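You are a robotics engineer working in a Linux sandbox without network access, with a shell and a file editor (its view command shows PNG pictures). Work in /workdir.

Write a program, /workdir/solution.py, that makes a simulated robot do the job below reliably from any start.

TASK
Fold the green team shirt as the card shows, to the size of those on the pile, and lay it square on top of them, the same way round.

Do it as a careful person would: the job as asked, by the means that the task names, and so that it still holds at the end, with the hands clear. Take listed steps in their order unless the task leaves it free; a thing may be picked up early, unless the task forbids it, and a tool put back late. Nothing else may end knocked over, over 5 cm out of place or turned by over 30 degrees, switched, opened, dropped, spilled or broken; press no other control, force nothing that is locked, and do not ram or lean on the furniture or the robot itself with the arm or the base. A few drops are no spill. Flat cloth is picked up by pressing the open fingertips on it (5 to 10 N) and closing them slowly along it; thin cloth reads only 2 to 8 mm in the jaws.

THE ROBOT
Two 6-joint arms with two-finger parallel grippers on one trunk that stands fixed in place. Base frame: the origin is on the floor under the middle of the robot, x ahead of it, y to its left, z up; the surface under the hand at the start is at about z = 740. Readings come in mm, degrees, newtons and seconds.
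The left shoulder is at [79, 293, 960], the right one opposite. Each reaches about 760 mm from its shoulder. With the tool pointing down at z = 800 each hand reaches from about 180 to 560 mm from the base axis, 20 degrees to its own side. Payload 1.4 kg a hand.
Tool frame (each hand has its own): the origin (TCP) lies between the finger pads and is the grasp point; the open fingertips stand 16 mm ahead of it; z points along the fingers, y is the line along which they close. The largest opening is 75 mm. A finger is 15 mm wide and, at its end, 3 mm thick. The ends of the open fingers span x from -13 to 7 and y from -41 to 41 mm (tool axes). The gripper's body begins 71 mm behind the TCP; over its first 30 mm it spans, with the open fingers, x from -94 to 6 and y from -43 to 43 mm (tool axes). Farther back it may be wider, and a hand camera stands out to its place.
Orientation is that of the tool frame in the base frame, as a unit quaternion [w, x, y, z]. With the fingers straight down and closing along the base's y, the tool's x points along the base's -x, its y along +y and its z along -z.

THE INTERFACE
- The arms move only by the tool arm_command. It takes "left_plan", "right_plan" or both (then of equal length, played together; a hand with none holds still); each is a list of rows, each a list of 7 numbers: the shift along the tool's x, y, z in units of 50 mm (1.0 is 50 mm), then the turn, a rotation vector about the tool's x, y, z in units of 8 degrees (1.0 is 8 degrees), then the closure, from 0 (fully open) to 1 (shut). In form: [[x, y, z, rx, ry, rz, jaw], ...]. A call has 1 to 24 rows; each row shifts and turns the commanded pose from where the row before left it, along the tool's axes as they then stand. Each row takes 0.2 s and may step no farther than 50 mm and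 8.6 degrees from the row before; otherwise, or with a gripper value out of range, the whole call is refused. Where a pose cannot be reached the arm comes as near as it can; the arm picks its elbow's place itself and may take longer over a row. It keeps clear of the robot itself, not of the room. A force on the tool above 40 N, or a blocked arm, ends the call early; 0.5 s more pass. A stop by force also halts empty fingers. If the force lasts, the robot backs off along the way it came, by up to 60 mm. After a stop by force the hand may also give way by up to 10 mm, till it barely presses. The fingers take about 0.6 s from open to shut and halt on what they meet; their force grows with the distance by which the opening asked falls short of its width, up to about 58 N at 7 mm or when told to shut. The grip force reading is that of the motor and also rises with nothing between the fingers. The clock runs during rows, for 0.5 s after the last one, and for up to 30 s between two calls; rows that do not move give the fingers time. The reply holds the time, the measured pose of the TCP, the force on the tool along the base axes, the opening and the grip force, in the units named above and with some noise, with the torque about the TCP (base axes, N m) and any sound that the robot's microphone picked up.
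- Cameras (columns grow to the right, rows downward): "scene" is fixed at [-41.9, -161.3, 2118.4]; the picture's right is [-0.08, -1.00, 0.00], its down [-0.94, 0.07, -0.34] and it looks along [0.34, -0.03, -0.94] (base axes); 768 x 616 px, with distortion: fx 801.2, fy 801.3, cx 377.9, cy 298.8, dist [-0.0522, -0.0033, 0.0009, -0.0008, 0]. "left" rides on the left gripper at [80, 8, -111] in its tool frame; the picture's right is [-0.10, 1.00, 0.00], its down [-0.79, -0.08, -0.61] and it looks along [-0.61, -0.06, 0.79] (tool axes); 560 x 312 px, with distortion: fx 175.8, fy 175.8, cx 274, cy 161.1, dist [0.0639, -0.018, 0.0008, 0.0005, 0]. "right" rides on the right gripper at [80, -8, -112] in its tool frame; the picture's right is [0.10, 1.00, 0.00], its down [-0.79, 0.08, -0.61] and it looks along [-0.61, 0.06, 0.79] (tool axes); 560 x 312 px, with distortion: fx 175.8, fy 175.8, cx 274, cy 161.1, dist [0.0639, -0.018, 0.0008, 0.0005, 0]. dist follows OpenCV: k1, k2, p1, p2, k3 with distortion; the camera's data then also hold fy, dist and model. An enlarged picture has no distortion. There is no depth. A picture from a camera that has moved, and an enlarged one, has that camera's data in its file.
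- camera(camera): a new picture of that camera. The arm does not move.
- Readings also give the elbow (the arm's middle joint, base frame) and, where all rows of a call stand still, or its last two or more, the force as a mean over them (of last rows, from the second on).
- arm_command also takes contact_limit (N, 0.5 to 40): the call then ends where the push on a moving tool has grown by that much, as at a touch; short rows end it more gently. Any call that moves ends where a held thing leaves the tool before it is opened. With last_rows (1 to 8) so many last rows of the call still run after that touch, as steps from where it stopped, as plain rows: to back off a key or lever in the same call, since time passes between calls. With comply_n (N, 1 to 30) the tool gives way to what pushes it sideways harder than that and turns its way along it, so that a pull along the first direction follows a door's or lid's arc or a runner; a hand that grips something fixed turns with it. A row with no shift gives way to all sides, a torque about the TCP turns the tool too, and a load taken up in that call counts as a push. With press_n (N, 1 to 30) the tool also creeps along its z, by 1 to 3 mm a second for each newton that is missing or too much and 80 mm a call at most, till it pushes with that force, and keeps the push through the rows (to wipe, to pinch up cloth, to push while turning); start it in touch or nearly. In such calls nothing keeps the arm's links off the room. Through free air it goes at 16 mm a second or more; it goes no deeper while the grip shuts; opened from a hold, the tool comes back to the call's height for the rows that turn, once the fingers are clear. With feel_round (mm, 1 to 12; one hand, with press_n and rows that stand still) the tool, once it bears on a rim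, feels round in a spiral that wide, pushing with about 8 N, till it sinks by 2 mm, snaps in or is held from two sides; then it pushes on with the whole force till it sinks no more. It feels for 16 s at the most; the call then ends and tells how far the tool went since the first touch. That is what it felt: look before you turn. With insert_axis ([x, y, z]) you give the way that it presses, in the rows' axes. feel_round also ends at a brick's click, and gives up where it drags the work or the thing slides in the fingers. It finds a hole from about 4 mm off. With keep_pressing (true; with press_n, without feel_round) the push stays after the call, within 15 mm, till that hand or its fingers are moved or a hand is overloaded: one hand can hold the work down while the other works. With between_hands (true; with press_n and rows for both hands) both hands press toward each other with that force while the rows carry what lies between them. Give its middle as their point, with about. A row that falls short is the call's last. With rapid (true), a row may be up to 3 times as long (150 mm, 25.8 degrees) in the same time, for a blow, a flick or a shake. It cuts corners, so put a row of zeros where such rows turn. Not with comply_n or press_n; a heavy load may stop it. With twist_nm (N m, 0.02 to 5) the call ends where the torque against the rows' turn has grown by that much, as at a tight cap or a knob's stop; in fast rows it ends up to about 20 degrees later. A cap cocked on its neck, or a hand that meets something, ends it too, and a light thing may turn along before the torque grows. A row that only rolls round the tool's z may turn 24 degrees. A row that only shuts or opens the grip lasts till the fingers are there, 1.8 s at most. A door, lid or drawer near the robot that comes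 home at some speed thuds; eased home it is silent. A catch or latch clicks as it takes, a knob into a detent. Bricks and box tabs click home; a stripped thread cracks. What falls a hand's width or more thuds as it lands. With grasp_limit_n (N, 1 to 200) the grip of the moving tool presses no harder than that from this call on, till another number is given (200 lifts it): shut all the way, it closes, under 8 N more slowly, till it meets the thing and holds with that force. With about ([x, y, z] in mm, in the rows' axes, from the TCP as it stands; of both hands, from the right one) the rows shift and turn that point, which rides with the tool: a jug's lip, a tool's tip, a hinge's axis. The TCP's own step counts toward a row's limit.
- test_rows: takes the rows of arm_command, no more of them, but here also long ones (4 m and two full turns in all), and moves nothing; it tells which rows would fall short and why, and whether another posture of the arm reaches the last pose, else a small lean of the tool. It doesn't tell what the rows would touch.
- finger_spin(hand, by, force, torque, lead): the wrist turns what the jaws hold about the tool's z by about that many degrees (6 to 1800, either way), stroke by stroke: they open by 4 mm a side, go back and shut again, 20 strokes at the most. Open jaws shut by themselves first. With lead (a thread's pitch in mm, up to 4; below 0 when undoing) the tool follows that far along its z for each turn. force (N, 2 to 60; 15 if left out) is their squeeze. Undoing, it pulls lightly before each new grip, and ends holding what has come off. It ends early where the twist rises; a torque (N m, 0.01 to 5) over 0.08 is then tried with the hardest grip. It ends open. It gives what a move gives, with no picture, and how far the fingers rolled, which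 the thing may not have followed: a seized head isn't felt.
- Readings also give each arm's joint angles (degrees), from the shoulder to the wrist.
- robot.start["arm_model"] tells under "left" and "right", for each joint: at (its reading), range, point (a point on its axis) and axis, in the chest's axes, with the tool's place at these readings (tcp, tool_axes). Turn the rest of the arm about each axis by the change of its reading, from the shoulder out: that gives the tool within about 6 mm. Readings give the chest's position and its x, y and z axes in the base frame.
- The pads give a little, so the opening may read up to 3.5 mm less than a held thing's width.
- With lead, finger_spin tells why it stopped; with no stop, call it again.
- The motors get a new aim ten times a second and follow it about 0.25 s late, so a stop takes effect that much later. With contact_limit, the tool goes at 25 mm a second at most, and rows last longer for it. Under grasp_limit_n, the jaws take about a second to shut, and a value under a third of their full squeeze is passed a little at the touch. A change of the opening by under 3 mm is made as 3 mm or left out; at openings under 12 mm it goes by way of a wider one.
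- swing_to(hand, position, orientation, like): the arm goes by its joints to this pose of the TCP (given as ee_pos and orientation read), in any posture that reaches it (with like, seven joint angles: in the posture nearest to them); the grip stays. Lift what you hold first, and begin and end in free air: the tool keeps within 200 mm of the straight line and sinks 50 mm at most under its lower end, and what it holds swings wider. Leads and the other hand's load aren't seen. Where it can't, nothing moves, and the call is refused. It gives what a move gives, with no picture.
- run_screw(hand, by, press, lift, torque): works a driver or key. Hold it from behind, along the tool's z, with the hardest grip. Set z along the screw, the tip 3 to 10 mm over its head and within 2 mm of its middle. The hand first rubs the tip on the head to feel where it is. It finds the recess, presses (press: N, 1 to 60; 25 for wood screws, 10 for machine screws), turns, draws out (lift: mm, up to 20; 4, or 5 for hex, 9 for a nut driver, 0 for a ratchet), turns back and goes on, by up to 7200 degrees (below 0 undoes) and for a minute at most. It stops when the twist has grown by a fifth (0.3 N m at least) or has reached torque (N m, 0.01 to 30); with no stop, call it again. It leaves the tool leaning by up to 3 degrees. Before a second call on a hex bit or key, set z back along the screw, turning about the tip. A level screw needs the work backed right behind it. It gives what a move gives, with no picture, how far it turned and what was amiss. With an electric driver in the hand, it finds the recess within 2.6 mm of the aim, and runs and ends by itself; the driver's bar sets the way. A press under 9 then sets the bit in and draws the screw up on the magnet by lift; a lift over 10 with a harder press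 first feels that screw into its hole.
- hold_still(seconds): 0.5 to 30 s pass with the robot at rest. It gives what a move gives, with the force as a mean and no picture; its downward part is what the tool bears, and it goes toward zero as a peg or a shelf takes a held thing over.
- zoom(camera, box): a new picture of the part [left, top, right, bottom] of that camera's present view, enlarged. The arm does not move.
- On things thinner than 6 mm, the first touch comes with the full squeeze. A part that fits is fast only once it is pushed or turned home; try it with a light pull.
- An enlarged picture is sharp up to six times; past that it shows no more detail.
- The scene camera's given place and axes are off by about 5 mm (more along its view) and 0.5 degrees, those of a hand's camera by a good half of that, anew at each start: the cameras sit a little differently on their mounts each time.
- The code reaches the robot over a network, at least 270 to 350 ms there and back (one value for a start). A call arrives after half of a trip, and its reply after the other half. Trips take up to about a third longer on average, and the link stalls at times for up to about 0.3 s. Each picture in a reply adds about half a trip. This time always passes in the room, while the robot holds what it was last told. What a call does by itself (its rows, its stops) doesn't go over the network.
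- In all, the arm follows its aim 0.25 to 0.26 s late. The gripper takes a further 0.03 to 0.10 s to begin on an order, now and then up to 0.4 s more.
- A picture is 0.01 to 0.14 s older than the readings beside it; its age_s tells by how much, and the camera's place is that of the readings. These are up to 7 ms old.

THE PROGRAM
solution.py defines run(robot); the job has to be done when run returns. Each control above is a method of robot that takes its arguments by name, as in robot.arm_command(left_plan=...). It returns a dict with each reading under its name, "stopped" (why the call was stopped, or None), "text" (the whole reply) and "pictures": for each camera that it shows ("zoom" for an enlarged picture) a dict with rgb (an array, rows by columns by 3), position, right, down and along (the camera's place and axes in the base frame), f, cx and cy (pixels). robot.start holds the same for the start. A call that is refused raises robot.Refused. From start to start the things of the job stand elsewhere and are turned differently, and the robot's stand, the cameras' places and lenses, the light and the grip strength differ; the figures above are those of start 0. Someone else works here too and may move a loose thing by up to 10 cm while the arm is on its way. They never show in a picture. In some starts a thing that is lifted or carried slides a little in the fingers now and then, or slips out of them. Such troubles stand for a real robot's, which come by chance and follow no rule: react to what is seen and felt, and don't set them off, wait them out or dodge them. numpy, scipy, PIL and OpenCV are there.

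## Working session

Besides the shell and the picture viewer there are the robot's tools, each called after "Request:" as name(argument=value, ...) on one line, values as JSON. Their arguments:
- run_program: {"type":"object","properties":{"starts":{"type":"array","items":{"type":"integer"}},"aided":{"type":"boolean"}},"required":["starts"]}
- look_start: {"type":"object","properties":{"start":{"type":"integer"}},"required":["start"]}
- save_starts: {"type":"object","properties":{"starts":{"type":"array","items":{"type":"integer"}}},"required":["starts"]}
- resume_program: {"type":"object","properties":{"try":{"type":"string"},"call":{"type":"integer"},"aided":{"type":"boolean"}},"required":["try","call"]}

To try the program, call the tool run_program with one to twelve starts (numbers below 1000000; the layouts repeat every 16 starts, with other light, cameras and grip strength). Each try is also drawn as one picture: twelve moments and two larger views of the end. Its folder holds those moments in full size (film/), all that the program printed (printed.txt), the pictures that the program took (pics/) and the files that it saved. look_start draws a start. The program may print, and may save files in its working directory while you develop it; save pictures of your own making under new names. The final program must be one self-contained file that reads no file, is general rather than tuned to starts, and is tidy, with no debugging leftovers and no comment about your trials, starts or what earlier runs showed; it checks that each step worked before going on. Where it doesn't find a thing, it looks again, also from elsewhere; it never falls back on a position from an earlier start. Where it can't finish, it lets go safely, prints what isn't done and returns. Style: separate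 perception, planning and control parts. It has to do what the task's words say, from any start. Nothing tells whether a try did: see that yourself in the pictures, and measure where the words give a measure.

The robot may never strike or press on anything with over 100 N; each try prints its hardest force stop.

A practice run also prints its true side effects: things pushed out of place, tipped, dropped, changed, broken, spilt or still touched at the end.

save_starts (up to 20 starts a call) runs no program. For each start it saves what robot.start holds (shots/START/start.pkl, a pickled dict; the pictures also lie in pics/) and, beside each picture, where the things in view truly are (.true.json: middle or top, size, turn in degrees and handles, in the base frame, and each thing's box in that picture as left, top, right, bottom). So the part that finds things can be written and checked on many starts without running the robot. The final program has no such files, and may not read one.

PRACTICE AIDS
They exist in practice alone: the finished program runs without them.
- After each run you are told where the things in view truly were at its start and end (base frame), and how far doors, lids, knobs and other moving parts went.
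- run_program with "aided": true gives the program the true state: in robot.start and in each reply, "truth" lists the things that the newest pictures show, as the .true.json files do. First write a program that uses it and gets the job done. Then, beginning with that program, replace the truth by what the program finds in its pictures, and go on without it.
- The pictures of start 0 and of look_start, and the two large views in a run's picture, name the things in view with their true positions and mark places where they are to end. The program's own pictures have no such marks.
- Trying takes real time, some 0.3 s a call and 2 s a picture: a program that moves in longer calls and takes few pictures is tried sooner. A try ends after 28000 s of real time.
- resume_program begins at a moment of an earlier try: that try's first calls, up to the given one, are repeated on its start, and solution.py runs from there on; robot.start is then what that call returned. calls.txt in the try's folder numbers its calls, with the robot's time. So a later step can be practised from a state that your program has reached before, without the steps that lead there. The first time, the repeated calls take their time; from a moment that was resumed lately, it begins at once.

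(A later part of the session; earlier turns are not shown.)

```bash
cd /workdir; cat dev/lib1.py; cat dev/e6.py
```

```text
import numpy as np, time, json, pickle, builtins, os, re
from collections import namedtuple
from scipy.spatial.transform import Rotation
def log(*a):
    with open('log.txt','a') as f: builtins.print(*a,file=f)
def variant():
    m=re.search(r'start(\d+)',os.getcwd()); return int(m.group(1)) if m else int(os.environ.get('START',0))
TABLE=740.0; UP=np.array([0,0,1.])
SIDE={'left':1,'right':-1}
BASE={h:np.array([60.,300.*s,960.]) for h,s in SIDE.items()}
TIP=np.array([-3.,0,16]); BLADE=np.array([-50.,0,-24])
Pose=namedtuple('Pose','p R gap')
def heading(yaw):
    y=np.radians(yaw); return np.stack([np.cos(y),np.sin(y),0*y],-1)
def bearing(v): return np.degrees(np.arctan2(v[1],v[0]))
def wrap(a): return (a+180)%360-180
def orient(yaw,lean=0.,roll=0.):
    a=np.stack(np.broadcast_arrays(yaw,roll,-np.asarray(lean,float)),-1)
    R=Rotation.from_euler('ZXY',a.reshape(-1,3),degrees=True).as_matrix()*[-1,1,-1]
    return R.reshape(a.shape[:-1]+(3,3))
def dot(a,b): return (a*b).sum(-1)
def joints(hand,p,R):
    x,z=R[...,0],R[...,2]; w5=p-44*x-166.6*z-BASE[hand]
    a=np.degrees(np.arctan2(w5[...,1],w5[...,0])); r,t=heading(a),heading(a+90)
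    pitch=np.arctan2(dot(z,r),z[...,2])%(2*np.pi)
    link=np.sin(pitch)[...,None]*r+np.cos(pitch)[...,None]*UP
    x0=np.cross(t,link); w4=w5-74*link-20*r; D=np.linalg.norm(w4,axis=-1); d=np.clip(D,30,516.1)
    q2=np.arctan2(dot(w4,r),w4[...,2])-np.arccos((264**2+d**2-252.2**2)/(528*d))
    q3=np.pi+.2402-np.arccos((264**2+252.2**2-d**2)/(528*252.2))
    q=np.degrees([q2,q3,pitch-q2-q3,np.arcsin(np.clip(dot(z,t),-1,1)),np.arctan2(dot(x,np.cross(z,x0)),dot(x,x0))])
    return np.stack([a,*q],-1),D
def forward(hand,q):
    r,t=heading(q[0]),heading(q[0]+90); q=np.radians(q)
    along=lambda a: np.sin(a)*r+np.cos(a)*UP
    link=along(q[1:4].sum()); w5=BASE[hand]+20*r+264*along(q[1])+252.2*along(q[1]+q[2]-.2402)+74*link
    z=np.cos(q[4])*link+np.sin(q[4])*t; x0=np.cross(t,link); x=np.cos(q[5])*x0+np.sin(q[5])*np.cross(z,x0)
    return w5+44*x+166.6*z,np.stack([x,np.cross(z,x),z],1)
HULL=np.array([[82,0,-113,22],[-85,35,-85,15],[-85,-35,-85,15],[0,35,-80,15],[0,-35,-80,15],[-44,35,-85,15],[-44,-35,-85,15],[0,25,5,6],[0,-25,5,6],[-44,0,-150,36]],float)
def margin(hand,p,R,parts=False):
    q,D=joints(hand,p,R)
    c=p[...,None,:]+np.einsum('...ij,kj->...ki',R,HULL[:,:3])
    d=np.stack([c[...,0]-167,np.maximum(788-c[...,2],c[...,2]-862)],-1)
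    stand=(np.linalg.norm(np.maximum(d,0),axis=-1)+np.minimum(d.max(-1),0)-HULL[:,3]).min(-1)
    r=heading(q[...,0]); q2=np.radians(q[...,1])[...,None]; upper=np.sin(q2)*r+np.cos(q2)*UP
    v=c-(BASE[hand]+20*r)[...,None,:]; s=np.clip(dot(v,upper[...,None,:]),0,264)
    arm=(np.linalg.norm(v-s[...,None]*upper[...,None,:],axis=-1)-48-HULL[:,3]).min(-1)
    v=c-BASE[hand]; foot=(np.hypot(np.hypot(v[...,0],v[...,1]),np.maximum(v[...,2],0))-50-HULL[:,3]).min(-1)
    m=np.array([(516-D)/1.5,88-abs(q[...,3]),88-abs(q[...,4]),118-abs(q[...,5]),175-q[...,2],stand,arm,foot])
    return m if parts else m.min(0)
def contact(R,point):
    if point is None: return 16*R[...,2]+(-3+10*np.clip(-R[...,2,0]*6,-1,1))[...,None]*R[...,0]
    return R@point
def pose(at,R,gap,point=None): return Pose(np.asarray(at,float)-contact(R,point),R,gap)
def fit(hand,points,wish,spread,gap=0.,point=None,need=6,name=''):
    """orientations for a path: near wish (yaw, lean, roll), varied by spread=[(step,count)]*3"""
    points=np.asarray(points,float); wish=np.broadcast_to(np.asarray(wish,float),points.shape)
    g=np.stack(np.meshgrid(*[np.arange(-n,n+1) for _,n in spread],indexing='ij'),-1).reshape(-1,3); off=g*[s for s,_ in spread]
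    A=wish[:,None]+off; R=orient(A[...,0],A[...,1],A[...,2]); P=points[:,None]-contact(R,point); M=margin(hand,P,R)
    cost=(g**2).sum(1)*1.+np.maximum(need-M,0)*30; jump=4.*((g[:,None]-g)**2).sum(-1)
    total=cost[0]; back=[]
    for c in cost[1:]:
        T=total[:,None]+jump; back.append(T.argmin(0)); total=T.min(0)+c
    k=[int(total.argmin())]
    for b in back[::-1]: k.append(int(b[k[-1]]))
    k=k[::-1]; i=np.arange(len(k)); gap=np.broadcast_to(gap,len(k)); w=M[i,k].argmin()
    log('  fit',name,hand,'margin %.0f'%M[i,k].min(),'at',w,'of',len(k),'why',margin(hand,P[w,k[w]],R[w,k[w]],True).argmin(),np.round(A[0,k[0]]),np.round(A[len(k)//2,k[len(k)//2]]),np.round(A[-1,k[-1]]))
    return [Pose(P[j,k[j]],R[j,k[j]],float(gap[j])) for j in i],A[i,k]
def turn_between(A,B): return Rotation.from_matrix(A.T@B).as_rotvec()
def line(a,b,n):
    w=turn_between(a.R,b.R)
    return [Pose(a.p+(b.p-a.p)*s,a.R@Rotation.from_rotvec(s*w).as_matrix(),a.gap+(b.gap-a.gap)*s) for s in np.arange(1,n+1)/n]
def swing(hand,a,b,n=None):
    qa,qb=joints(hand,a.p,a.R)[0],joints(hand,b.p,b.R)[0]
    n=n or int(max(np.linalg.norm(a.p-b.p)/42,np.degrees(np.linalg.norm(turn_between(a.R,b.R)))/7.5,1))+1
    out=[]
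    for s in np.arange(1,n+1)/n:
        p,R=forward(hand,qa+(qb-qa)*s); out.append(Pose(p,R,a.gap+(b.gap-a.gap)*s))
    m=min(margin(hand,x.p,x.R) for x in out)
    if m<2: log('  swing margin',hand,round(m))
    return out
def shifted(a,d,gap=None): return Pose(a.p+d,a.R,a.gap if gap is None else gap)
def quatR(q): return Rotation.from_quat([q[1],q[2],q[3],q[0]]).as_matrix()
class Abort(Exception): pass
class Arms:
    def __init__(s,robot,state=None):
        s.robot=robot; s.r=robot.start; s.n=0; s.t0=time.time()
        s.cmd={h:Pose(np.array(v[0]),Rotation.from_rotvec(v[1]).as_matrix(),v[2]) for h,v in state.items()} if state else {h:s.read(h) for h in SIDE}
    def read(s,h): return Pose(np.array(s.r[h+'_ee_pos']),quatR(s.r[h+'_orientation']),75.)
    def play(s,paths,**kw):
        n=max(len(v) for v in paths.values()); paths={h:list(v)+[v[-1]]*(n-len(v)) for h,v in paths.items()}
        rows={h:[] for h in paths}; prev={h:s.cmd[h] for h in paths}
        for i in range(n):
            k=max(1,*[int(np.ceil(max(np.linalg.norm(paths[h][i].p-prev[h].p)/49,np.degrees(np.linalg.norm(turn_between(prev[h].R,paths[h][i].R)))/8.5))) for h in paths])
            for h in paths:
                a=prev[h]
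                for b in line(a,paths[h][i],k):
                    rows[h].append([float(x) for x in (*(a.R.T@(b.p-a.p)/50),*(np.degrees(turn_between(a.R,b.R))/8),np.clip(1-b.gap/75,0,1))]); a=b
                prev[h]=paths[h][i]
        bad=False; n=len(next(iter(rows.values()))); calls=-(-n//24); size=-(-n//calls)
        for i in range(0,n,size):
            s.r=s.robot.arm_command(**{h+'_plan':rows[h][i:i+size] for h in rows},**kw); s.n+=1
            if s.r['stopped'] or 'short' in s.r['text']: log('   STOP',s.r['stopped'],[l for l in s.r['text'].split('\n') if 'short' in l]); bad=True; break
        s.cmd.update(prev)
        for h in paths:
            c=s.cmd[h]; m=s.read(h); r=s.r
            log(f"  c{s.n} t={r['time']} rt={time.time()-s.t0:.0f} {h} cmd={np.round(c.p,0)} err={np.round(m.p-c.p,1)} rot={np.round(np.degrees(c.R@turn_between(c.R,m.R)),1)} F={r[h+'_ft_force']} op={r[h+'_opening']} g={r[h+'_finger_force']}")
        if bad:
            builtins.print('short/stop at call',s.n)
            s.pic('scene'); raise Abort()
    def reachable(s,paths):
        rows={}
        for h,P in paths.items():
            rows[h+'_plan']=[[float(x) for x in (*(a.R.T@(b.p-a.p)/50),*(np.degrees(turn_between(a.R,b.R))/8),np.clip(1-b.gap/75,0,1))] for a,b in zip([s.cmd[h]]+P,P)]
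        t=s.robot.test_rows(**rows)['text']; s.n+=1; log('  test',t[:200].replace('\n',' '))
        return 'every row is in reach' in t
    def pic(s,*cams):
        for c in cams: r=s.robot.camera(camera=c); s.n+=1
        if r.get('truth'): s.truth=r['truth']; log(f'  c{s.n} pic',cams,s.truth[0])
        return r
    def mark(s,name):
        log('MARK',name,s.n,json.dumps({h:[np.round(v.p,2).tolist(),np.round(Rotation.from_matrix(v.R).as_rotvec(),5).tolist(),v.gap] for h,v in s.cmd.items()}))
    def go(s,**t): s.play({h:swing(h,s.cmd[h],p) for h,p in t.items()})
class Frame:
    def __init__(s,o,yaw): s.o=np.array([o[0],o[1],TABLE]); s.yaw=float(yaw); s.a=heading(s.yaw); s.b=heading(s.yaw+90)
    def P(s,u,v,z=0.): return s.o+np.multiply.outer(u,s.a)+np.multiply.outer(v,s.b)+np.multiply.outer(z,UP)
    def uv(s,p): d=np.asarray(p,float)[...,:2]-s.o[:2]; return np.stack([d@s.a[:2],d@s.b[:2]],-1)
def shirt_frame(t):
    o=np.array(t['own_corners'])[:,:2]; o=(o[0]+o[1])/2; return Frame(o,bearing(np.array(t['neck'][:2])-o))
def local(F,t,key='own_corners'):
    return str([[*np.round(F.uv(p)).astype(int).tolist(),int(p[2]-740)] for p in t[key]+[t['neck']]]).replace(' ','')+' top %d'%(t['top_z']-740)
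PARK={h:Pose(np.array([300,480.*s,980.]),orient(20*s,10),75.) for h,s in SIDE.items()}
MOCK='MOCK' in os.environ
def pinch(A,grips):
    """grips: hand -> (point of the still finger, direction to the moving finger, R, opening, depth, tool point)"""
    def at(h,z,o):
        p,out,R,op,depth,pt=grips[h]; return pose(p+out*o/2+UP*z,R,o,pt)
    P={}
    for h,(p,out,R,op,depth,pt) in grips.items():
        P[h]=line(A.cmd[h],at(h,-depth,op),4)+line(at(h,-depth,op),at(h,-depth,0),6)+[at(h,-depth,0)]*2
    A.play(P); builtins.print('op',[A.r[h+'_opening'] for h in grips],end=' ')
def hover(A,grips,z=25,hi=80):
    P={}; T={h:[pose(p+out*op/2+UP*k,R,op,pt) for k in (hi,z)] for h,(p,out,R,op,depth,pt) in grips.items()}
    n=max(len(swing(h,A.cmd[h],T[h][0])) for h in T)
    A.play({h:swing(h,A.cmd[h],T[h][0],n)+line(*T[h],3) for h in T})
def sleeve(A,F,h,side,a=45,g=26,op=46,du=12,hk=0.4,over=7,z1=18,press=12,sweep=35):
    u,v=np.array([383,277])+a*np.array([-.84,-.54])-g*np.array([-.54,.84]); u1,v1=u+du,216-v-over
    (p,),(a0,)=fit(h,[F.P(u,side*(v+op/2),0)],[F.yaw+side*25,8,0],[(4,6),(7,6),(1,0)],name='cuff')
    (q,),(a1,)=fit(h,[F.P(u1,side*(v1-sweep-10),z1)],[2*F.yaw-a0[0],8,side*20],[(4,8),(7,7),(6,8)],name='cuff end')
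    G={h:(F.P(u,side*v,0),side*p.R[:,1],p.R,op,press,None)}; hover(A,G,15,70); pinch(A,G)
    s=np.arange(17)/16; p0=F.P(u,side*v,8); b=F.P(u1,side*v1,z1); d=np.linalg.norm(p0-b)/2
    pts=p0+np.outer((1-np.cos(np.pi*s))/2,b-p0)+np.outer(hk*d*np.sin(np.pi*s),UP)
    path=[pose(x,orient(*(a0+(a1-a0)*k)),0.) for x,k in zip(pts,s)]; A.play({h:path})
    e=path[-1]; lead=-side*e.R[:,1]; o=shifted(e,lead*15+UP*max(0,-lead[2]*30),30.); w=shifted(o,-side*F.b*sweep); up=shifted(w,[-35,0,45])
    A.play({h:line(e,o,2)+[o]+line(o,w,3)+line(w,up,2)+swing(h,up,pose(F.P(200,side*150,190),orient(F.yaw,12),75.))}); A.pic(h,'scene')
def hem(A,F,g=32,op=48,inset=24,press=4,xf=262,H=280,z1=32,sweep=30,uend=470,roll1=0):
    t=A.truth[0]; vv=76
    if not MOCK:
        c=np.array(t['corners'])[:,:2]; k=np.argsort(F.uv(c)[:,0]); o=c[k[:2]].mean(0); F=Frame(o,bearing(c[k[2:]].mean(0)-o)); vv=np.clip(np.linalg.norm(c[k[0]]-c[k[1]])/2-inset,68,85)
    u0=-2; v0=0
    A.go(**{h:pose(F.P(70,s*125,130),orient(F.yaw-s*90,22),75.) for h,s in SIDE.items()})
    for lean in (19,22,25,28,32):
        G={}; ang={}; T={}
        for h,s in SIDE.items():
            (p,),(ang[h],)=fit(h,[F.P(u0+g-op/2,v0+s*vv,0)],[F.yaw-s*90,lean,0],[(1,0),(1,0),(3,8)],name='hem')
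            G[h]=(F.P(u0+g,v0+s*vv,0),-F.a,p.R,op,press,None); w=F.b*s*-3
            T[h]=[shifted(p,w+UP*80),shifted(p,w-UP*press),shifted(p,w+F.a*op/2+UP*8)]+fit(h,F.P(np.array([(xf-F.o[0])/F.a[0],130,230]),s*(vv-3),np.array([H,190,40])),ang[h]*[1,1,0],[(1,0),(1,0),(4,12)])[0]
        if A.reachable(T): break
    builtins.print('lean',lean,'vv',round(vv),end=' ')
    hover(A,G,30,80); A.pic('left'); pinch(A,G)
    if min(A.r['left_opening'],A.r['right_opening'])<.3: raise Abort()
    uf=(xf-F.o[0])/F.a[0]; k=np.arange(11)/10
    A.play({h:fit(h,F.P(u0+g+(uf-u0-g)*k,v0+s*vv+0*k,8+(H-8)*k),ang[h]*[1,1,0]+np.outer(1-k,ang[h]*[0,0,1]),[(1,0),(1,0),(4,12)],name='lift')[0] for h,s in SIDE.items()})
    A.pic('scene'); builtins.print('lifted',local(F,A.truth[0]))
    un,vn=(uf+275,v0) if MOCK else F.uv(A.truth[0]['neck']); ue=un-483+uend-g; um=un+15-244+10; Hm=245-g-10
    k=np.arange(1,13)/12*np.pi/2; U=np.r_[uf,(uf+um)/2,um,um+(ue-um)*np.sin(k),ue+15+sweep]; Z=np.r_[H,(H+Hm)/2,Hm,z1+(Hm-z1)*np.cos(k),z1]; V=v0+(vn-v0)*np.linspace(0,1,len(U))
    P={h:fit(h,F.P(U,V+s*vv,Z),ang[h]*[1,1,0]+np.outer(np.linspace(0,1,len(U)),[0,0,s*roll1]),[(1,0),(1,0),(4,12)],name='lay hem')[0] for h,s in SIDE.items()}
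    A.play({h:P[h][:-1] for h in P}); A.pic('scene'); builtins.print('laid',local(F,A.truth[0]))
    Q={}
    for h,s in SIDE.items():
        e,w=P[h][-2],P[h][-1]._replace(gap=30.); o=shifted(e,F.a*15,30.); up=shifted(w,-F.a*30+UP*50)
        Q[h]=line(e,o,2)+[o]+line(o,w,3)+line(w,up,2)+swing(h,up,pose(F.P(um+60,v0+s*150,190),orient(F.yaw-s*70,15),75.),7)
    A.play(Q); A.pic('scene','left','right'); builtins.print('hem done',local(F,A.truth[0]))
    return Frame(F.P(um+112,v0),F.yaw)
def packet(t,guess):
    if MOCK: return guess,244,215
    c=np.array(t['corners'])[:,:2]; n=np.array(t['neck'][:2]); k=np.argsort(guess.uv(c)[:,0]); f=c[k[:2]].mean(0); e=c[k[2:]].mean(0)
    F=Frame((f+e)/2,bearing(e-f)); q=F.uv(c); lo,hi=q[k[:2],0].min()-3,F.uv(n)[0]+15
    return Frame(F.P((lo+hi)/2,0),F.yaw),hi-lo,np.ptp(q[:,1])
def spin(A,K,goal,turn,press=10):
    h='right'; n=int(abs(turn)/8)+1; k=np.arange(n+1)/n; az=bearing(K.o-BASE[h])
    pts=K.o+np.outer(k,goal-K.o)-UP*press
    path,ang=fit(h,pts,np.c_[az-turn/2+turn*k,13+0*k,0*k],[(1,0),(3,6),(1,0)],75.,name='spin')
    a=path[0]; A.play({'left':swing('left',A.cmd['left'],PARK['left']),h:swing(h,A.cmd[h],shifted(a,UP*110))+line(shifted(a,UP*110),shifted(a,UP*65),2)})
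    e=path[-1]; A.play({h:line(A.cmd[h],a,4)+path+[e]+line(e,shifted(e,UP*90),3)}); A.pic(h,'scene')
def transfer(A,K,L,W,pile,edge,sg,g=40,op=60,lean=-42,press=6,ex=1.5,roll1=0,sweep=25,z1=18):
    h='right'; yaw=wrap(pile['yaw']+90); c=np.array([*pile['centre'][:2],802.])
    if edge=='fold': dp=yaw; out=K.yaw+180; size=L; S=244
    else: dp=yaw-90; out=K.yaw-90; size=W; S=215
    d=heading(dp); o=heading(out); Lh=size-g+5; near=c-d*S/2
    wish=lambda y,r=0: np.stack(np.broadcast_arrays(y+90*sg,lean,-sg*r),-1)
    (_,p),_=fit(h,K.o+o*(size/2-g+op/2)+np.outer([75,0],UP),wish(out),[(3,3),(1,0),(3,2)],point=BLADE,name='clamp')
    G={h:(K.o+o*(size/2-g),o,p.R,op,press,BLADE)}
    k=np.arange(13)/12; p0=G[h][0]+UP*8; top=K.o-o*(size/2-40)+UP*(Lh+20)
    lift=p0+np.outer(1-np.cos(k*np.pi/2),(top-p0)*[1,1,0])+np.outer(np.sin(k*np.pi/2),(top-p0)*UP); ly=out+0*k
    far=near+d*(S+25)+UP*(Lh+25); k=np.arange(1,17)/16; k=k*k*(3-2*k); A0=top-BASE[h]; A1=far-BASE[h]
    r=np.hypot(*A0[:2])+(np.hypot(*A1[:2])-np.hypot(*A0[:2]))*k; carry=BASE[h]+heading(bearing(A0)+(bearing(A1)-bearing(A0))*k)*r[:,None]; carry[:,2]=top[2]+(far[2]-top[2])*np.minimum(1,np.arange(1,17)/4); cy=out+wrap(dp-out)*k
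    k=np.arange(17)/16; lay=near+np.outer(S+25+(g-S-25)*k,d)+np.outer(z1+(Lh-35-z1)*(1-np.minimum(k/.94,1)**ex),UP)
    pts=np.r_[lift,carry,[far,(far+lay[0])/2],lay]; Y=np.r_[ly,cy,np.full(19,cy[-1])]; Rl=np.r_[np.zeros(31),roll1*k]
    P,ang=fit(h,pts,wish(Y,Rl),[(3,5),(1,0),(6,10)],point=BLADE,name='carry'); log(np.round(ang[::3].T))
    hover(A,G,55,75); A.pic(h); pinch(A,G); A.pic('scene')
    A.play({h:P[:13]}); A.pic('scene'); A.play({h:P[13:30]}); A.pic('scene'); A.play({h:P[30:40]}); A.pic('scene'); A.play({h:P[40:]}); A.pic('scene')
    e=P[-1]; y=e.R[:,1]*np.sign(e.R[:,1]@d)
    if sweep: o=shifted(e,-y*15+UP*max(0,y[2]*30),30.); w=shifted(o,-d*sweep)
    else: o=shifted(e,y*12,25.); w=shifted(o,np.cross(y,np.cross(UP,y))*25-d*10)
    for _ in range(6):
        if margin(h,w.p,w.R)<3: w=shifted(o,(w.p-o.p)*.7)
    up=shifted(w,UP*60+d*15)
    for _ in range(6):
        if margin(h,up.p,up.R)<4: up=shifted(up,-heading(bearing(up.p-BASE[h]))*4)
    log('release margin',[round(margin(h,x.p,x.R)) for x in (o,w,up)])
    A.play({h:line(e,o,2)+[o]+line(o,w,3)+line(w,up,3)})
    A.pic('scene'); builtins.print('end',local(Frame(c,yaw),A.truth[0],'corners'))
    A.go(right=pose(c+d*30+UP*150,orient(bearing(c-BASE[h]),14),75.)); A.pic(h)
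    A.go(right=Pose(np.array([330,0,1000.]),orient(30,10),75.)); A.pic('scene')
def run(robot):
    try: job(robot)
    except Abort: builtins.print('aborted')
def job(robot):
    k=variant(); A=Arms(robot); A.truth=robot.start['truth']; F=shirt_frame(A.truth[0]); n=(k//16)%4
    pile={13:dict(centre=[319,-358],yaw=-103),4:dict(centre=[355,-439],yaw=-119),2:dict(centre=[411,-517],yaw=-69)}[k%16]
    edge='side' if k%16==2 else 'fold'
    A.go(**PARK)
    for h,side in SIDE.items():
        sleeve(A,F,h,side)
        if side==1: A.go(left=PARK[h])
    A.mark('sides')
    K=hem(A,F,**[dict(),dict(g=40,op=56,sweep=38),dict(roll1=-20),dict(g=26,op=44,sweep=20,H=260)][n]); A.mark('hem')
    K,L,W=packet(A.truth[0],K); goal=np.array([360,-40,TABLE]); az=bearing(goal-BASE['right'])
    sg=-1 if k%16==13 else 1; turn=wrap((az+12*sg-180 if edge=='fold' else az+12*sg+90)-K.yaw)
    builtins.print('packet',round(L),round(W),round(K.yaw)); want=K.yaw+turn
    if L>300: raise Abort()
    for i in range(2):
        spin(A,K,goal,wrap(want-K.yaw),[10,4,16,10][n]); A.mark('spun')
        K,L,W=packet(A.truth[0],Frame(goal,want) if MOCK else Frame(goal,bearing(np.array(A.truth[0]['neck'])-A.truth[0]['centre']))); builtins.print('packet',round(L),round(W),round(wrap(K.yaw-want)))
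        if abs(wrap(K.yaw-want))<14: break
    transfer(A,K,L,W,pile,edge,sg,**[dict(roll1=24*(sg<0)),dict(g=55,op=72,sweep=40,ex=2,roll1=24*(sg<0)),dict(g=30,op=48,lean=-45,roll1=25,sweep=0),dict(g=45,op=65,lean=-39,roll1=27,sweep=0,ex=1.2)][n]); A.mark('end')
```

```bash
cd /workdir; ls runs/009_start52 runs/009_start52/pics runs/009_start52/film; cat dev/util.py dev/mont.py dev/crop.py dev/mock.py; cat dev/lay_feas.py; cat shots/0/pics/*scene.true.json | head -c 2500
```

```text
runs/009_start52:
calls.txt
film
film.png
log.txt
pics
printed.txt
solution.py

runs/009_start52/film:
00_0s.png
01_14s.png
02_34s.png
03_44s.png
04_53s.png
05_63s.png
06_82s.png
07_89s.png
08_97s.png
09_105s.png
10_119s.png
11_119s.png

runs/009_start52/pics:
000_left.json
000_left.png
000_right.json
000_right.png
000_scene.json
000_scene.png
008_left.json
008_left.png
009_scene.json
009_scene.png
017_right.json
017_right.png
018_scene.json
018_scene.png
027_left.json
027_left.png
031_scene.json
031_scene.png
033_scene.json
033_scene.png
035_scene.json
035_scene.png
036_left.json
036_left.png
037_right.json
037_right.png
042_right.json
042_right.png
043_scene.json
043_scene.png
047_right.json
047_right.png
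048_scene.json
048_scene.png
051_right.json
051_right.png
053_scene.json
053_scene.png
055_scene.json
055_scene.png
057_scene.json
057_scene.png
059_scene.json
059_scene.png
061_scene.json
061_scene.png
063_scene.json
063_scene.png
065_right.json
065_right.png
068_scene.json
068_scene.png
import numpy as np, cv2, json, pickle
from PIL import Image
def loadpic(path):
    d=json.load(open(path+'.json')); d={k:(np.array(v) if isinstance(v,list) else v) for k,v in d.items()}
    d['rgb']=np.array(Image.open(path+'.png').convert('RGB')); return d
def project(c,P):
    P=np.asarray(P,float)-c['position']
    x=P@c['right'];y=P@c['down'];z=P@c['along']
    z=np.where(z>1,z,np.nan)
    x=x/z;y=y/z
    k1,k2,p1,p2,k3=c.get('dist',np.zeros(5))
    r2=x*x+y*y; g=1+k1*r2+k2*r2*r2+k3*r2**3
    g=np.where(r2<3.6,g,np.nan)
    u=x*g+2*p1*x*y+p2*(r2+2*x*x); v=y*g+p1*(r2+2*y*y)+2*p2*x*y
    return np.stack([u*c['f']+c['cx'],v*c.get('fy',c['f'])+c['cy']],-1)
def top(c,z=742,x0=100,x1=900,y0=-800,y1=550,res=2):
    X,Y=np.meshgrid(np.arange(x1,x0,-res),np.arange(y1,y0,-res),indexing='ij')
    uv=np.nan_to_num(project(c,np.stack([X,Y,np.full(X.shape,z)],-1)),nan=-10).astype(np.float32)
    return cv2.remap(c['rgb'],uv[...,0],uv[...,1],cv2.INTER_LINEAR)
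def truth(s): return json.load(open(f'/workdir/shots/{s}/pics/000_scene.true.json'))['things']
import sys,glob
from PIL import Image,ImageDraw
def mont(files,out='/tmp/a.png',cols=3,W=600):
    ims=[]
    for f in files:
        im=Image.open(f).convert('RGB'); im=im.resize((W,int(im.height*W/im.width)),Image.LANCZOS); ImageDraw.Draw(im).text((4,4),'/'.join(f.split('/')[-3::2]),fill=(255,255,0)); ims.append(im)
    rows=[ims[i:i+cols] for i in range(0,len(ims),cols)]
    M=Image.new('RGB',(W*cols,sum(max(i.height for i in r) for r in rows))); y=0
    for r in rows:
        for k,i in enumerate(r): M.paste(i,(k*W,y))
        y+=max(i.height for i in r)
    M.save(out)
if __name__=='__main__':
    mont(sys.argv[3:],cols=int(sys.argv[1]),W=int(sys.argv[2]))
import sys,numpy as np
sys.path.insert(0,'/workdir/dev')
from util import *
from PIL import Image,ImageDraw
def crop(f,P,half=170,W=500):
    c=loadpic(f); uv=project(c,np.array(P,float)); d=np.linalg.norm(np.array(P)-c['position']); h=half*c['f']/d
    im=Image.fromarray((255*(c['rgb']/255.)**.7).astype(np.uint8)).crop((int(uv[0]-h),int(uv[1]-h),int(uv[0]+h),int(uv[1]+h))).resize((W,W),Image.BICUBIC)
    ImageDraw.Draw(im).text((4,4),f,fill=(255,255,0)); return im
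def sheet(ims,cols,out='/tmp/a.png'):
    W,H=ims[0].size; M=Image.new('RGB',(W*cols,H*(-(-len(ims)//cols))))
    for i,m in enumerate(ims): M.paste(m,(i%cols*W,i//cols*H))
    M.save(out)
import sys,pickle,json,runpy,numpy as np
class M:
    def __init__(s,k):
        s.start=pickle.load(open(f'/workdir/shots/{k}/start.pkl','rb')); s.start['truth']=json.load(open(f'/workdir/shots/{k}/pics/000_scene.true.json'))['things']; s.rows=0
    def arm_command(s,**k):
        for h in ('left_plan','right_plan'):
            if h in k:
                assert 1<=len(k[h])<=24
                for r in k[h]: assert np.linalg.norm(r[:3])<=1 and np.linalg.norm(r[3:6])<=1.07 and 0<=r[6]<=1
        return s.start
    def camera(s,**k): return s.start
    def test_rows(s,**k): return {'text':'every row is in reach'}
    def zoom(s,**k): return s.start
for k in sys.argv[1:]:
    print('start',k); runpy.run_path('/workdir/solution.py')['run'](M(k))
exec(open('lib1.py').read())
np.set_printoptions(precision=0,suppress=True,linewidth=200)
PILES=[(334,-324,-13),(454,-311,3),(411,-517,21),(461,-420,-12),(355,-439,-29),(323,-308,-10),(406,-473,-1),(320,-271,-11),(434,-356,-22),(418,-345,1),(361,-353,2),(393,-559,28),(331,-337,-2),(319,-358,-13),(439,-268,-6),(361,-452,11)]
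rolls=np.arange(-75,76,5.); dy=np.array([0,3,-3,6,-6,9,-9,12,-12,16,-16,20,-20,25,-25,30,-30,40,-40])
def best(P,yaw,sg,lean=-42,rmax=75):
    for d in dy:
        rr=rolls[abs(rolls)<=rmax]; R=orient(yaw+90*sg+d,lean,-sg*rr); m=margin('right',P-R@BLADE,R); ok=rr[m>3]
        if len(ok): return '%3d:%3d'%(d,ok[abs(ok).argmin()])
    return '   --  '
if __name__=='__main__':
  for k,(x,y,a) in enumerate(PILES):
    d=heading(a); c=np.array([x,y,802.])
    for sg in (1,-1):
        print('%2d %2d'%(k,sg),' | '.join(best(c+d*u+UP*z,a,sg) for u,z in [(140,240),(130,180),(60,140),(0,100),(-60,60),(-100,25),(-112,22),(-112,50)]))
{"time_s": 0.0, "things": [{"name": "green team shirt", "centre": [499.0, 65.0, 742.0], "corners": [[238.0, 246.0, 743.0], [241.0, -119.0, 742.0], [628.0, -208.0, 743.0], [624.0, 341.0, 743.0]], "top_z": 747.0, "own_corners": [[241.0, -119.0, 742.0], [238.0, 246.0, 743.0], [624.0, 341.0, 743.0], [628.0, -208.0, 743.0]], "lies_open": 1.0, "neck": [723.0, 67.0, 742.0], "box": [122, 167, 384, 434]}, {"name": "folded team shirt", "centre": [334.0, -324.0, 792.0], "size": [215.0, 244.0, 21.0], "yaw": -103.0, "tilt": 0, "foot_top_z": [781.0, 802.0], "box": [404, 281, 524, 419]}, {"name": "folded team shirt", "centre": [335.0, -340.0, 771.0], "size": [215.0, 244.0, 21.0], "yaw": -101.0, "tilt": 0, "foot_top_z": [759.0, 783.0], "box": [481, 304, 525, 421]}, {"name": "folded team shirt", "centre": [342.0, -333.0, 750.0], "size": [215.0, 244.0, 21.0], "yaw": -104.0, "tilt": 0, "foot_top_z": [738.0, 762.0]}]}
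```

View /workdir/start0/pics/000_scene.png

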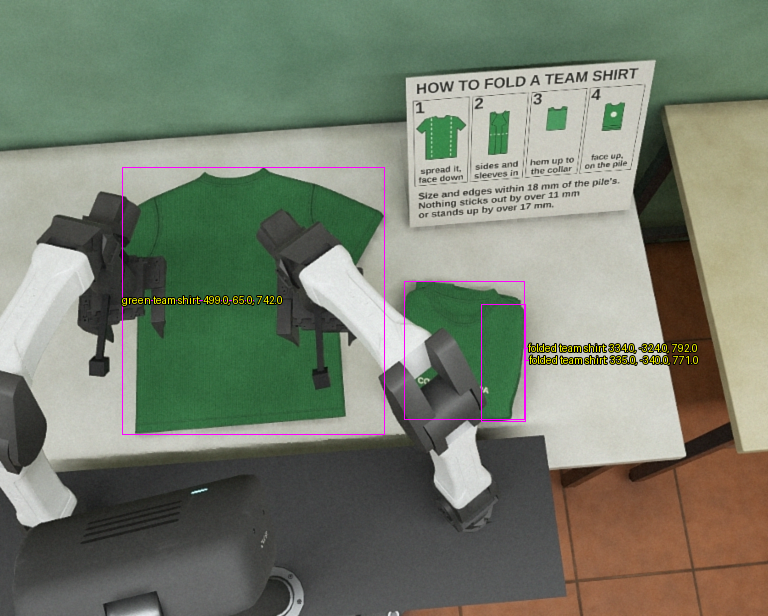

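```bash
cd /workdir; python dev/mont.py 4 450 runs/009_start52/pics/{009,018,031,033,035,043,048,053,055,059,063,068}_scene.png; cat runs/009_start52/printed.txt | head -30; grep -v '^  c.* pic' runs/009_start52/log.txt | cut -c1-200 | head -90
```

```text
op [3.3] op [3.3] lean 32 vv 71 op [2.2, 3.5] lifted [[19,-75,263],[9,77,249],[240,-36,18],[231,58,22],[332,-19,2]] top 283
laid [[282,-95,33],[273,27,43],[240,-37,16],[233,60,11],[331,-20,2]] top 58
hem done [[324,-90,38],[347,18,20],[240,-37,16],[233,60,11],[331,-20,2]] top 54
packet 239 194 11
packet 239 194 31
packet 239 194 6
op [6.4] end [[-83,-104,74],[129,-118,45],[127,103,67],[-78,83,88],[134,-18,37]] top 106
  c1 t=2.5 rt=3 left cmd=[300. 480. 980.] err=[ 0.8  0.4 -0.6] rot=[ 0.1  0.7 -0.1] F=[1.6, -0.3, -0.1] op=75.0 g=0.1
  c1 t=2.5 rt=3 right cmd=[ 300. -480.  980.] err=[-0.4 -0.8 -1.1] rot=[ 0.   0.6 -0.4] F=[-1.5, 2.3, -1.9] op=75.0 g=0.0
  fit cuff left margin 39 at 0 of 1 why 0 [37.  8.  0.] [37.  8.  0.] [37.  8.  0.]
  fit cuff end left margin 10 at 0 of 1 why 0 [-17.  36.  20.] [-17.  36.  20.] [-17.  36.  20.]
  c2 t=6.1 rt=8 left cmd=[516. 330. 772.] err=[ 1.4 -0.2  2.7] rot=[-0.1 -0.4 -0.2] F=[1.1, -0.3, 0.7] op=46.0 g=0.2
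  c3 t=9.3 rt=71 left cmd=[530. 311. 745.] err=[ 2.1  3.3 14.1] rot=[-0.2 -0.5  0. ] F=[-3.7, -0.1, 4.5] op=3.3 g=51.3
  c4 t=13.6 rt=216 left cmd=[586.  60. 774.] err=[3.4 0.5 4.9] rot=[-0.  -0.9  0.9] F=[3.8, -2.6, 1.9] op=3.3 g=50.9
  c5 t=17.5 rt=277 left cmd=[392. 198. 947.] err=[ 1.5 -0.4 -1.7] rot=[ 0.  -0.  -0.2] F=[-5.4, 0.6, -2.4] op=74.8 g=0.0
  c8 t=21.1 rt=284 left cmd=[300. 480. 980.] err=[0.8 1.9 0.3] rot=[0.2 0.  0. ] F=[5.9, 2.5, 3.1] op=74.8 g=0.2
  fit cuff right margin 16 at 0 of 1 why 0 [-13.  29.   0.] [-13.  29.   0.] [-13.  29.   0.]
  fit cuff end right margin 7 at 0 of 1 why 0 [ 37.  50. -14.] [ 37.  50. -14.] [ 37.  50. -14.]
  c9 t=25.9 rt=290 right cmd=[ 616. -165.  772.] err=[0.8 0.5 3.3] rot=[-0.1 -0.1  0.1] F=[-1.6, -0.1, 2.0] op=45.1 g=0.0
  c10 t=29.3 rt=367 right cmd=[ 621. -142.  745.] err=[ 5.9 -3.2  9.8] rot=[-0.1 -1.5 -0.4] F=[-3.2, -1.9, 1.4] op=3.3 g=51.5
  c11 t=33.8 rt=550 right cmd=[574. 106. 773.] err=[ 2.7 -2.9  2.6] rot=[ 0.2 -0.  -1.1] F=[8.4, 8.5, -2.6] op=3.3 g=50.5
  c12 t=37.6 rt=612 right cmd=[454. -95. 947.] err=[ 1.8 -1.1 -2.7] rot=[-0.6  0.1 -0. ] F=[-4.9, -3.3, -3.0] op=74.6 g=0.1
MARK sides 14 {"left": [[300.0, 480.0, 980.0], [-0.51563, 2.92426, 0.04511], 75.0], "right": [[453.52, -95.44, 947.11], [-0.30322, 2.91739, 0.03187], 75.0]}
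  c15 t=42.3 rt=621 left cmd=[282. 152. 887.] err=[ 0.   0.9 -0.3] rot=[0.4 0.2 0.5] F=[4.7, -0.4, 0.0] op=74.8 g=0.1
  c15 t=42.3 rt=621 right cmd=[326. -93. 887.] err=[-0.2 -2.  -1. ] rot=[-0.5  0.5 -0.7] F=[2.4, 0.9, 0.7] op=74.6 g=0.0
  fit hem left margin 8 at 0 of 1 why 5 [-80.  19.  -3.] [-80.  19.  -3.] [-80.  19.  -3.]
  fit  left margin 19 at 0 of 3 why 1 [-80.  19.   0.] [-80.  19.   0.] [-80.  19.   0.]
  fit hem right margin 24 at 0 of 1 why 5 [100.  19.   0.] [100.  19.   0.] [100.  19.   0.]
  fit  right margin 14 at 0 of 3 why 1 [100.  19.   0.] [100.  19.   0.] [100.  19.   0.]
  test left hand would fall short: row 2, 3, 4 (row 2: the arm would meet the other arm; short by 75.0 mm and 0.0 degrees; another posture of the arm reaches the last pose) right hand would fall short
  fit hem left margin 7 at 0 of 1 why 5 [-80.  22.  -3.] [-80.  22.  -3.] [-80.  22.  -3.]
  fit  left margin 22 at 0 of 3 why 1 [-80.  22.   0.] [-80.  22.   0.] [-80.  22.   0.]
  fit hem right margin 25 at 0 of 1 why 5 [100.  22.   0.] [100.  22.   0.] [100.  22.   0.]
  fit  right margin 17 at 0 of 3 why 1 [100.  22.   0.] [100.  22.   0.] [100.  22.   0.]
  test left hand would fall short: row 2 (row 2: the arm would meet the robot's body; short by 59.0 mm and 0.0 degrees; another posture of the arm reaches the last pose)
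  fit hem left margin 6 at 0 of 1 why 5 [-80.  25.  -3.] [-80.  25.  -3.] [-80.  25.  -3.]
  fit  left margin 25 at 0 of 3 why 1 [-80.  25.   0.] [-80.  25.   0.] [-80.  25.   0.]
  fit hem right margin 27 at 0 of 1 why 5 [100.  25.   0.] [100.  25.   0.] [100.  25.   0.]
  fit  right margin 19 at 0 of 3 why 1 [100.  25.   0.] [100.  25.   0.] [100.  25.   0.]
  test left hand would fall short: row 2 (row 2: the arm would meet the robot's body; short by 62.0 mm and 0.0 degrees; another posture of the arm reaches the last pose)
  fit hem left margin 10 at 0 of 1 why 5 [-80.  28.  -6.] [-80.  28.  -6.] [-80.  28.  -6.]
  fit  left margin 27 at 0 of 3 why 1 [-80.  28.   0.] [-80.  28.   0.] [-80.  28.   0.]
  fit hem right margin 28 at 0 of 1 why 5 [100.  28.   0.] [100.  28.   0.] [100.  28.   0.]
  fit  right margin 21 at 0 of 3 why 1 [100.  28.   0.] [100.  28.   0.] [100.  28.   0.]
  test left hand would fall short: row 2 (row 2: the arm would meet the robot's body; short by 55.0 mm and 0.0 degrees; another posture of the arm reaches the last pose)
  fit hem left margin 9 at 0 of 1 why 5 [-80.  32.  -6.] [-80.  32.  -6.] [-80.  32.  -6.]
  fit  left margin 31 at 0 of 3 why 1 [-80.  32.   0.] [-80.  32.   0.] [-80.  32.   0.]
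  fit hem right margin 31 at 0 of 1 why 5 [100.  32.   0.] [100.  32.   0.] [100.  32.   0.]
  fit  right margin 24 at 0 of 3 why 1 [100.  32.   0.] [100.  32.   0.] [100.  32.   0.]
  test left hand would fall short: row 2 (row 2: the arm would meet the robot's body; short by 59.0 mm and 0.0 degrees; another posture of the arm reaches the last pose)
  c21 t=46.2 rt=635 left cmd=[226.  90. 787.] err=[1.6 0.4 0.8] rot=[ 0.2 -0.4  0.5] F=[-2.6, 0.4, 2.0] op=44.2 g=0.1
  c21 t=46.2 rt=635 right cmd=[250. -55. 787.] err=[-0.6  0.4  1.3] rot=[ 0.1 -0.3 -0.2] F=[1.4, 0.4, 1.6] op=44.0 g=0.1
  c23 t=50.0 rt=738 left cmd=[247.  94. 753.] err=[ -0.5 -15.7  10.5] rot=[-4.2  0.4 -0.8] F=[-2.0, 0.1, 8.4] op=2.2 g=53.1
  c23 t=50.0 rt=738 right cmd=[272. -51. 753.] err=[0.3 6.7 6.5] rot=[ 1.4 -0.1  0.2] F=[-2.4, -1.0, 4.3] op=3.5 g=54.2
  fit lift left margin 28 at 0 of 11 why 4 [-80.  32.  -6.] [-80.  32.  -3.] [-80.  32.   0.]
  fit lift right margin 23 at 10 of 11 why 1 [100.  32.   0.] [100.  32.   0.] [100.  32.   0.]
  c24 t=53.1 rt=823 left cmd=[ 249.   95. 1017.] err=[-1.3  0.6 -3.6] rot=[ 0.1  0.8 -0.4] F=[-1.6, 1.5, -4.7] op=2.2 g=53.4
  c24 t=53.1 rt=823 right cmd=[ 275.  -51. 1017.] err=[-0.8  0.  -1.4] rot=[0.  0.8 0.2] F=[-5.3, -2.8, -4.7] op=3.5 g=54.3
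  fit lay hem left margin 30 at 0 of 16 why 1 [-80.  32.   0.] [-80.  32.   0.] [-80.  32.   0.]
  fit lay hem right margin 8 at 9 of 16 why 0 [100.  32.   0.] [100.  32.   0.] [100.  32. -12.]
  c26 t=57.9 rt=957 left cmd=[513. 124. 789.] err=[ 0.1 -0.9  3.8] rot=[-0.1 -0.3 -0.1] F=[3.1, -1.0, 0.1] op=2.2 g=53.6
  c26 t=57.9 rt=957 right cmd=[537. -22. 789.] err=[-3.   1.  -2.3] rot=[-0.   0.7 -0.3] F=[9.1, 4.8, -1.0] op=3.5 g=54.1
  c28 t=62.4 rt=1063 left cmd=[380. 193. 947.] err=[ 0.8 -0.6 -2.2] rot=[-0.3  0.2 -0.1] F=[7.7, -1.7, 2.5] op=75.0 g=0.0
  c28 t=62.4 rt=1063 right cmd=[432. -97. 947.] err=[ 1.3  0.5 -0.6] rot=[0.3 0.  0. ] F=[2.0, 0.5, 0.9] op=75.0 g=0.0
MARK hem 31 {"left": [[379.66, 193.14, 947.27], [1.44838, 2.52219, -0.19068], 75.0], "right": [[432.26, -97.21, 947.27], [-1.88932, 2.24099, 0.24873], 75.0]}
  fit spin right margin 7 at 0 of 19 why 0 [110.  13.   0.] [41. 13.  0.] [-28.  13.   0.]
  swing margin right 0
  c32 t=67.1 rt=1075 left cmd=[300. 480. 980.] err=[ 0.1 -1.8 -2.4] rot=[-0.2  0.2 -0.5] F=[-3.8, -3.8, -3.4] op=75.0 g=0.0
  c32 t=67.1 rt=1075 right cmd=[458.  48. 812.] err=[3.3 3.1 6.6] rot=[ 1.  -1.  -0.2] F=[0.4, 0.5, -0.2] op=75.0 g=0.0
  c34 t=74.2 rt=1273 right cmd=[363. -42. 837.] err=[ 1.3 -2.2 -2.7] rot=[-0.9 -0.5  0.2] F=[-0.4, -1.8, -1.4] op=75.0 g=0.0
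MARK spun 36 {"left": [[300.0, 480.0, 980.0], [-0.51563, 2.92426, 0.04511], 75.0], "right": [[362.84, -41.53, 837.16], [0.71515, 2.83159, -0.08148], 75.0]}
  fit spin right margin 60 at 0 of 5 why 1 [56. 13.  0.] [40. 13.  0.] [24. 13.  0.]
  c37 t=79.0 rt=1283 left cmd=[300. 480. 980.] err=[ 0.  -1.3 -2. ] rot=[-0.1  0.1 -0.4] F=[-0.9, -0.7, -1.4] op=75.0 g=0.0
  c37 t=79.0 rt=1283 right cmd=[386. -24. 812.] err=[ 0.2 -1.   3.3] rot=[ 0.1 -0.2 -0.7] F=[1.5, 2.8, 1.2] op=75.0 g=0.1
  c38 t=82.4 rt=1336 right cmd=[363. -39. 837.] err=[ 0.9 -2.5 -2.8] rot=[-0.5  0.1 -0.1] F=[-4.9, -3.8, -1.4] op=75.0 g=0.0
MARK spun 40 {"left": [[300.0, 480.0, 980.0], [-0.51563, 2.92426, 0.04511], 75.0], "right": [[362.93, -38.66, 837.16], [-0.61921, 2.8526, 0.07055], 75.0]}
  fit clamp right margin 21 at 0 of 2 why 3 [149. -39.   0.] [149. -39.   0.] [149. -39.   0.]
  fit carry right margin 6 at 24 of 48 why 1 [149. -39.   0.] [ 75. -39. -12.] [ 61. -39. -27.]
[[149. 149. 149. 149. 149. 141. 121.  97.  75.  62.  61.  61.  61.  61.
   61.  61.]
 [-39. -39. -39. -39. -39. -39. -39. -39. -39. -39. -39. -39. -39. -39.
  -39. -39.]
 [  0.   0.   0.   0.   0.   0.   0.  -6. -12. -18. -18.  -9.  -8. -14.
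  -19. -24.]]
  c41 t=88.5 rt=1347 right cmd=[479.  38. 808.] err=[-0.6 -0.7  2.1] rot=[ 0.2  0.1 -0.5] F=[0.7, 0.7, 1.3] op=66.0 g=0.1
  c43 t=92.3 rt=1417 right cmd=[462.  10. 747.] err=[11.  12.9 24.5] rot=[ 2.8 -3.9 -0.2] F=[0.9, 3.6, 4.3] op=6.4 g=13.7
  c45 t=96.2 rt=1511 right cmd=[ 384. -122.  971.] err=[-1.1 -0.3 -2.5] rot=[-0.4  0.4 -0.2] F=[2.2, 4.9, 0.6] op=6.2 g=12.6
  c47 t=101.4 rt=1643 right cmd=[ 454. -556. 1038.] err=[-0.7  1.8 -0.1] rot=[0.4 0.8 0.4] F=[-8.8, 1.7, -3.2] op=4.0 g=54.8
  c49 t=104.8 rt=1731 right cmd=[ 357. -502.  910.] err=[-0.6 -1.2 -2.4] rot=[ 0.5  0.3 -0. ] F=[5.4, -0.6, -0.9] op=4.0 g=54.3
  c51 t=107.8 rt=1804 right cmd=[ 256. -446.  831.] err=[ 1.6 -2.2  2.3] rot=[-0.3 -0.3  0.2] F=[2.7, -2.3, 1.6] op=3.7 g=54.3
release margin [30, 28, 36]
  c53 t=111.0 rt=1836 right cmd=[ 261. -449.  917.] err=[-2.3  0.1 -0.8] rot=[-0.2  0.2 -0. ] F=[1.0, 1.0, -2.3] op=25.3 g=0.0
  c55 t=115.1 rt=1841 right cmd=[ 384. -455.  969.] err=[-2.   0.2  1.2] rot=[-0.5  0.1  0.1] F=[3.7, -0.2, 1.2] op=75.0 g=0.1
  c57 t=118.6 rt=1844 right cmd=[ 330.    0. 1000.] err=[-1.7  0.7  1.1] rot=[0.2 0.2 0.2] F=[-6.2, -6.8, -4.9] op=75.0 g=0.1
MARK end 58 {"left": [[300.0, 480.0, 980.0], [-0.51563, 2.92426, 0.04511], 75.0], "right": [[330.0, 0.0, 1000.0], [-0.76928, 2.87098, 0.0673], 75.0]}
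```

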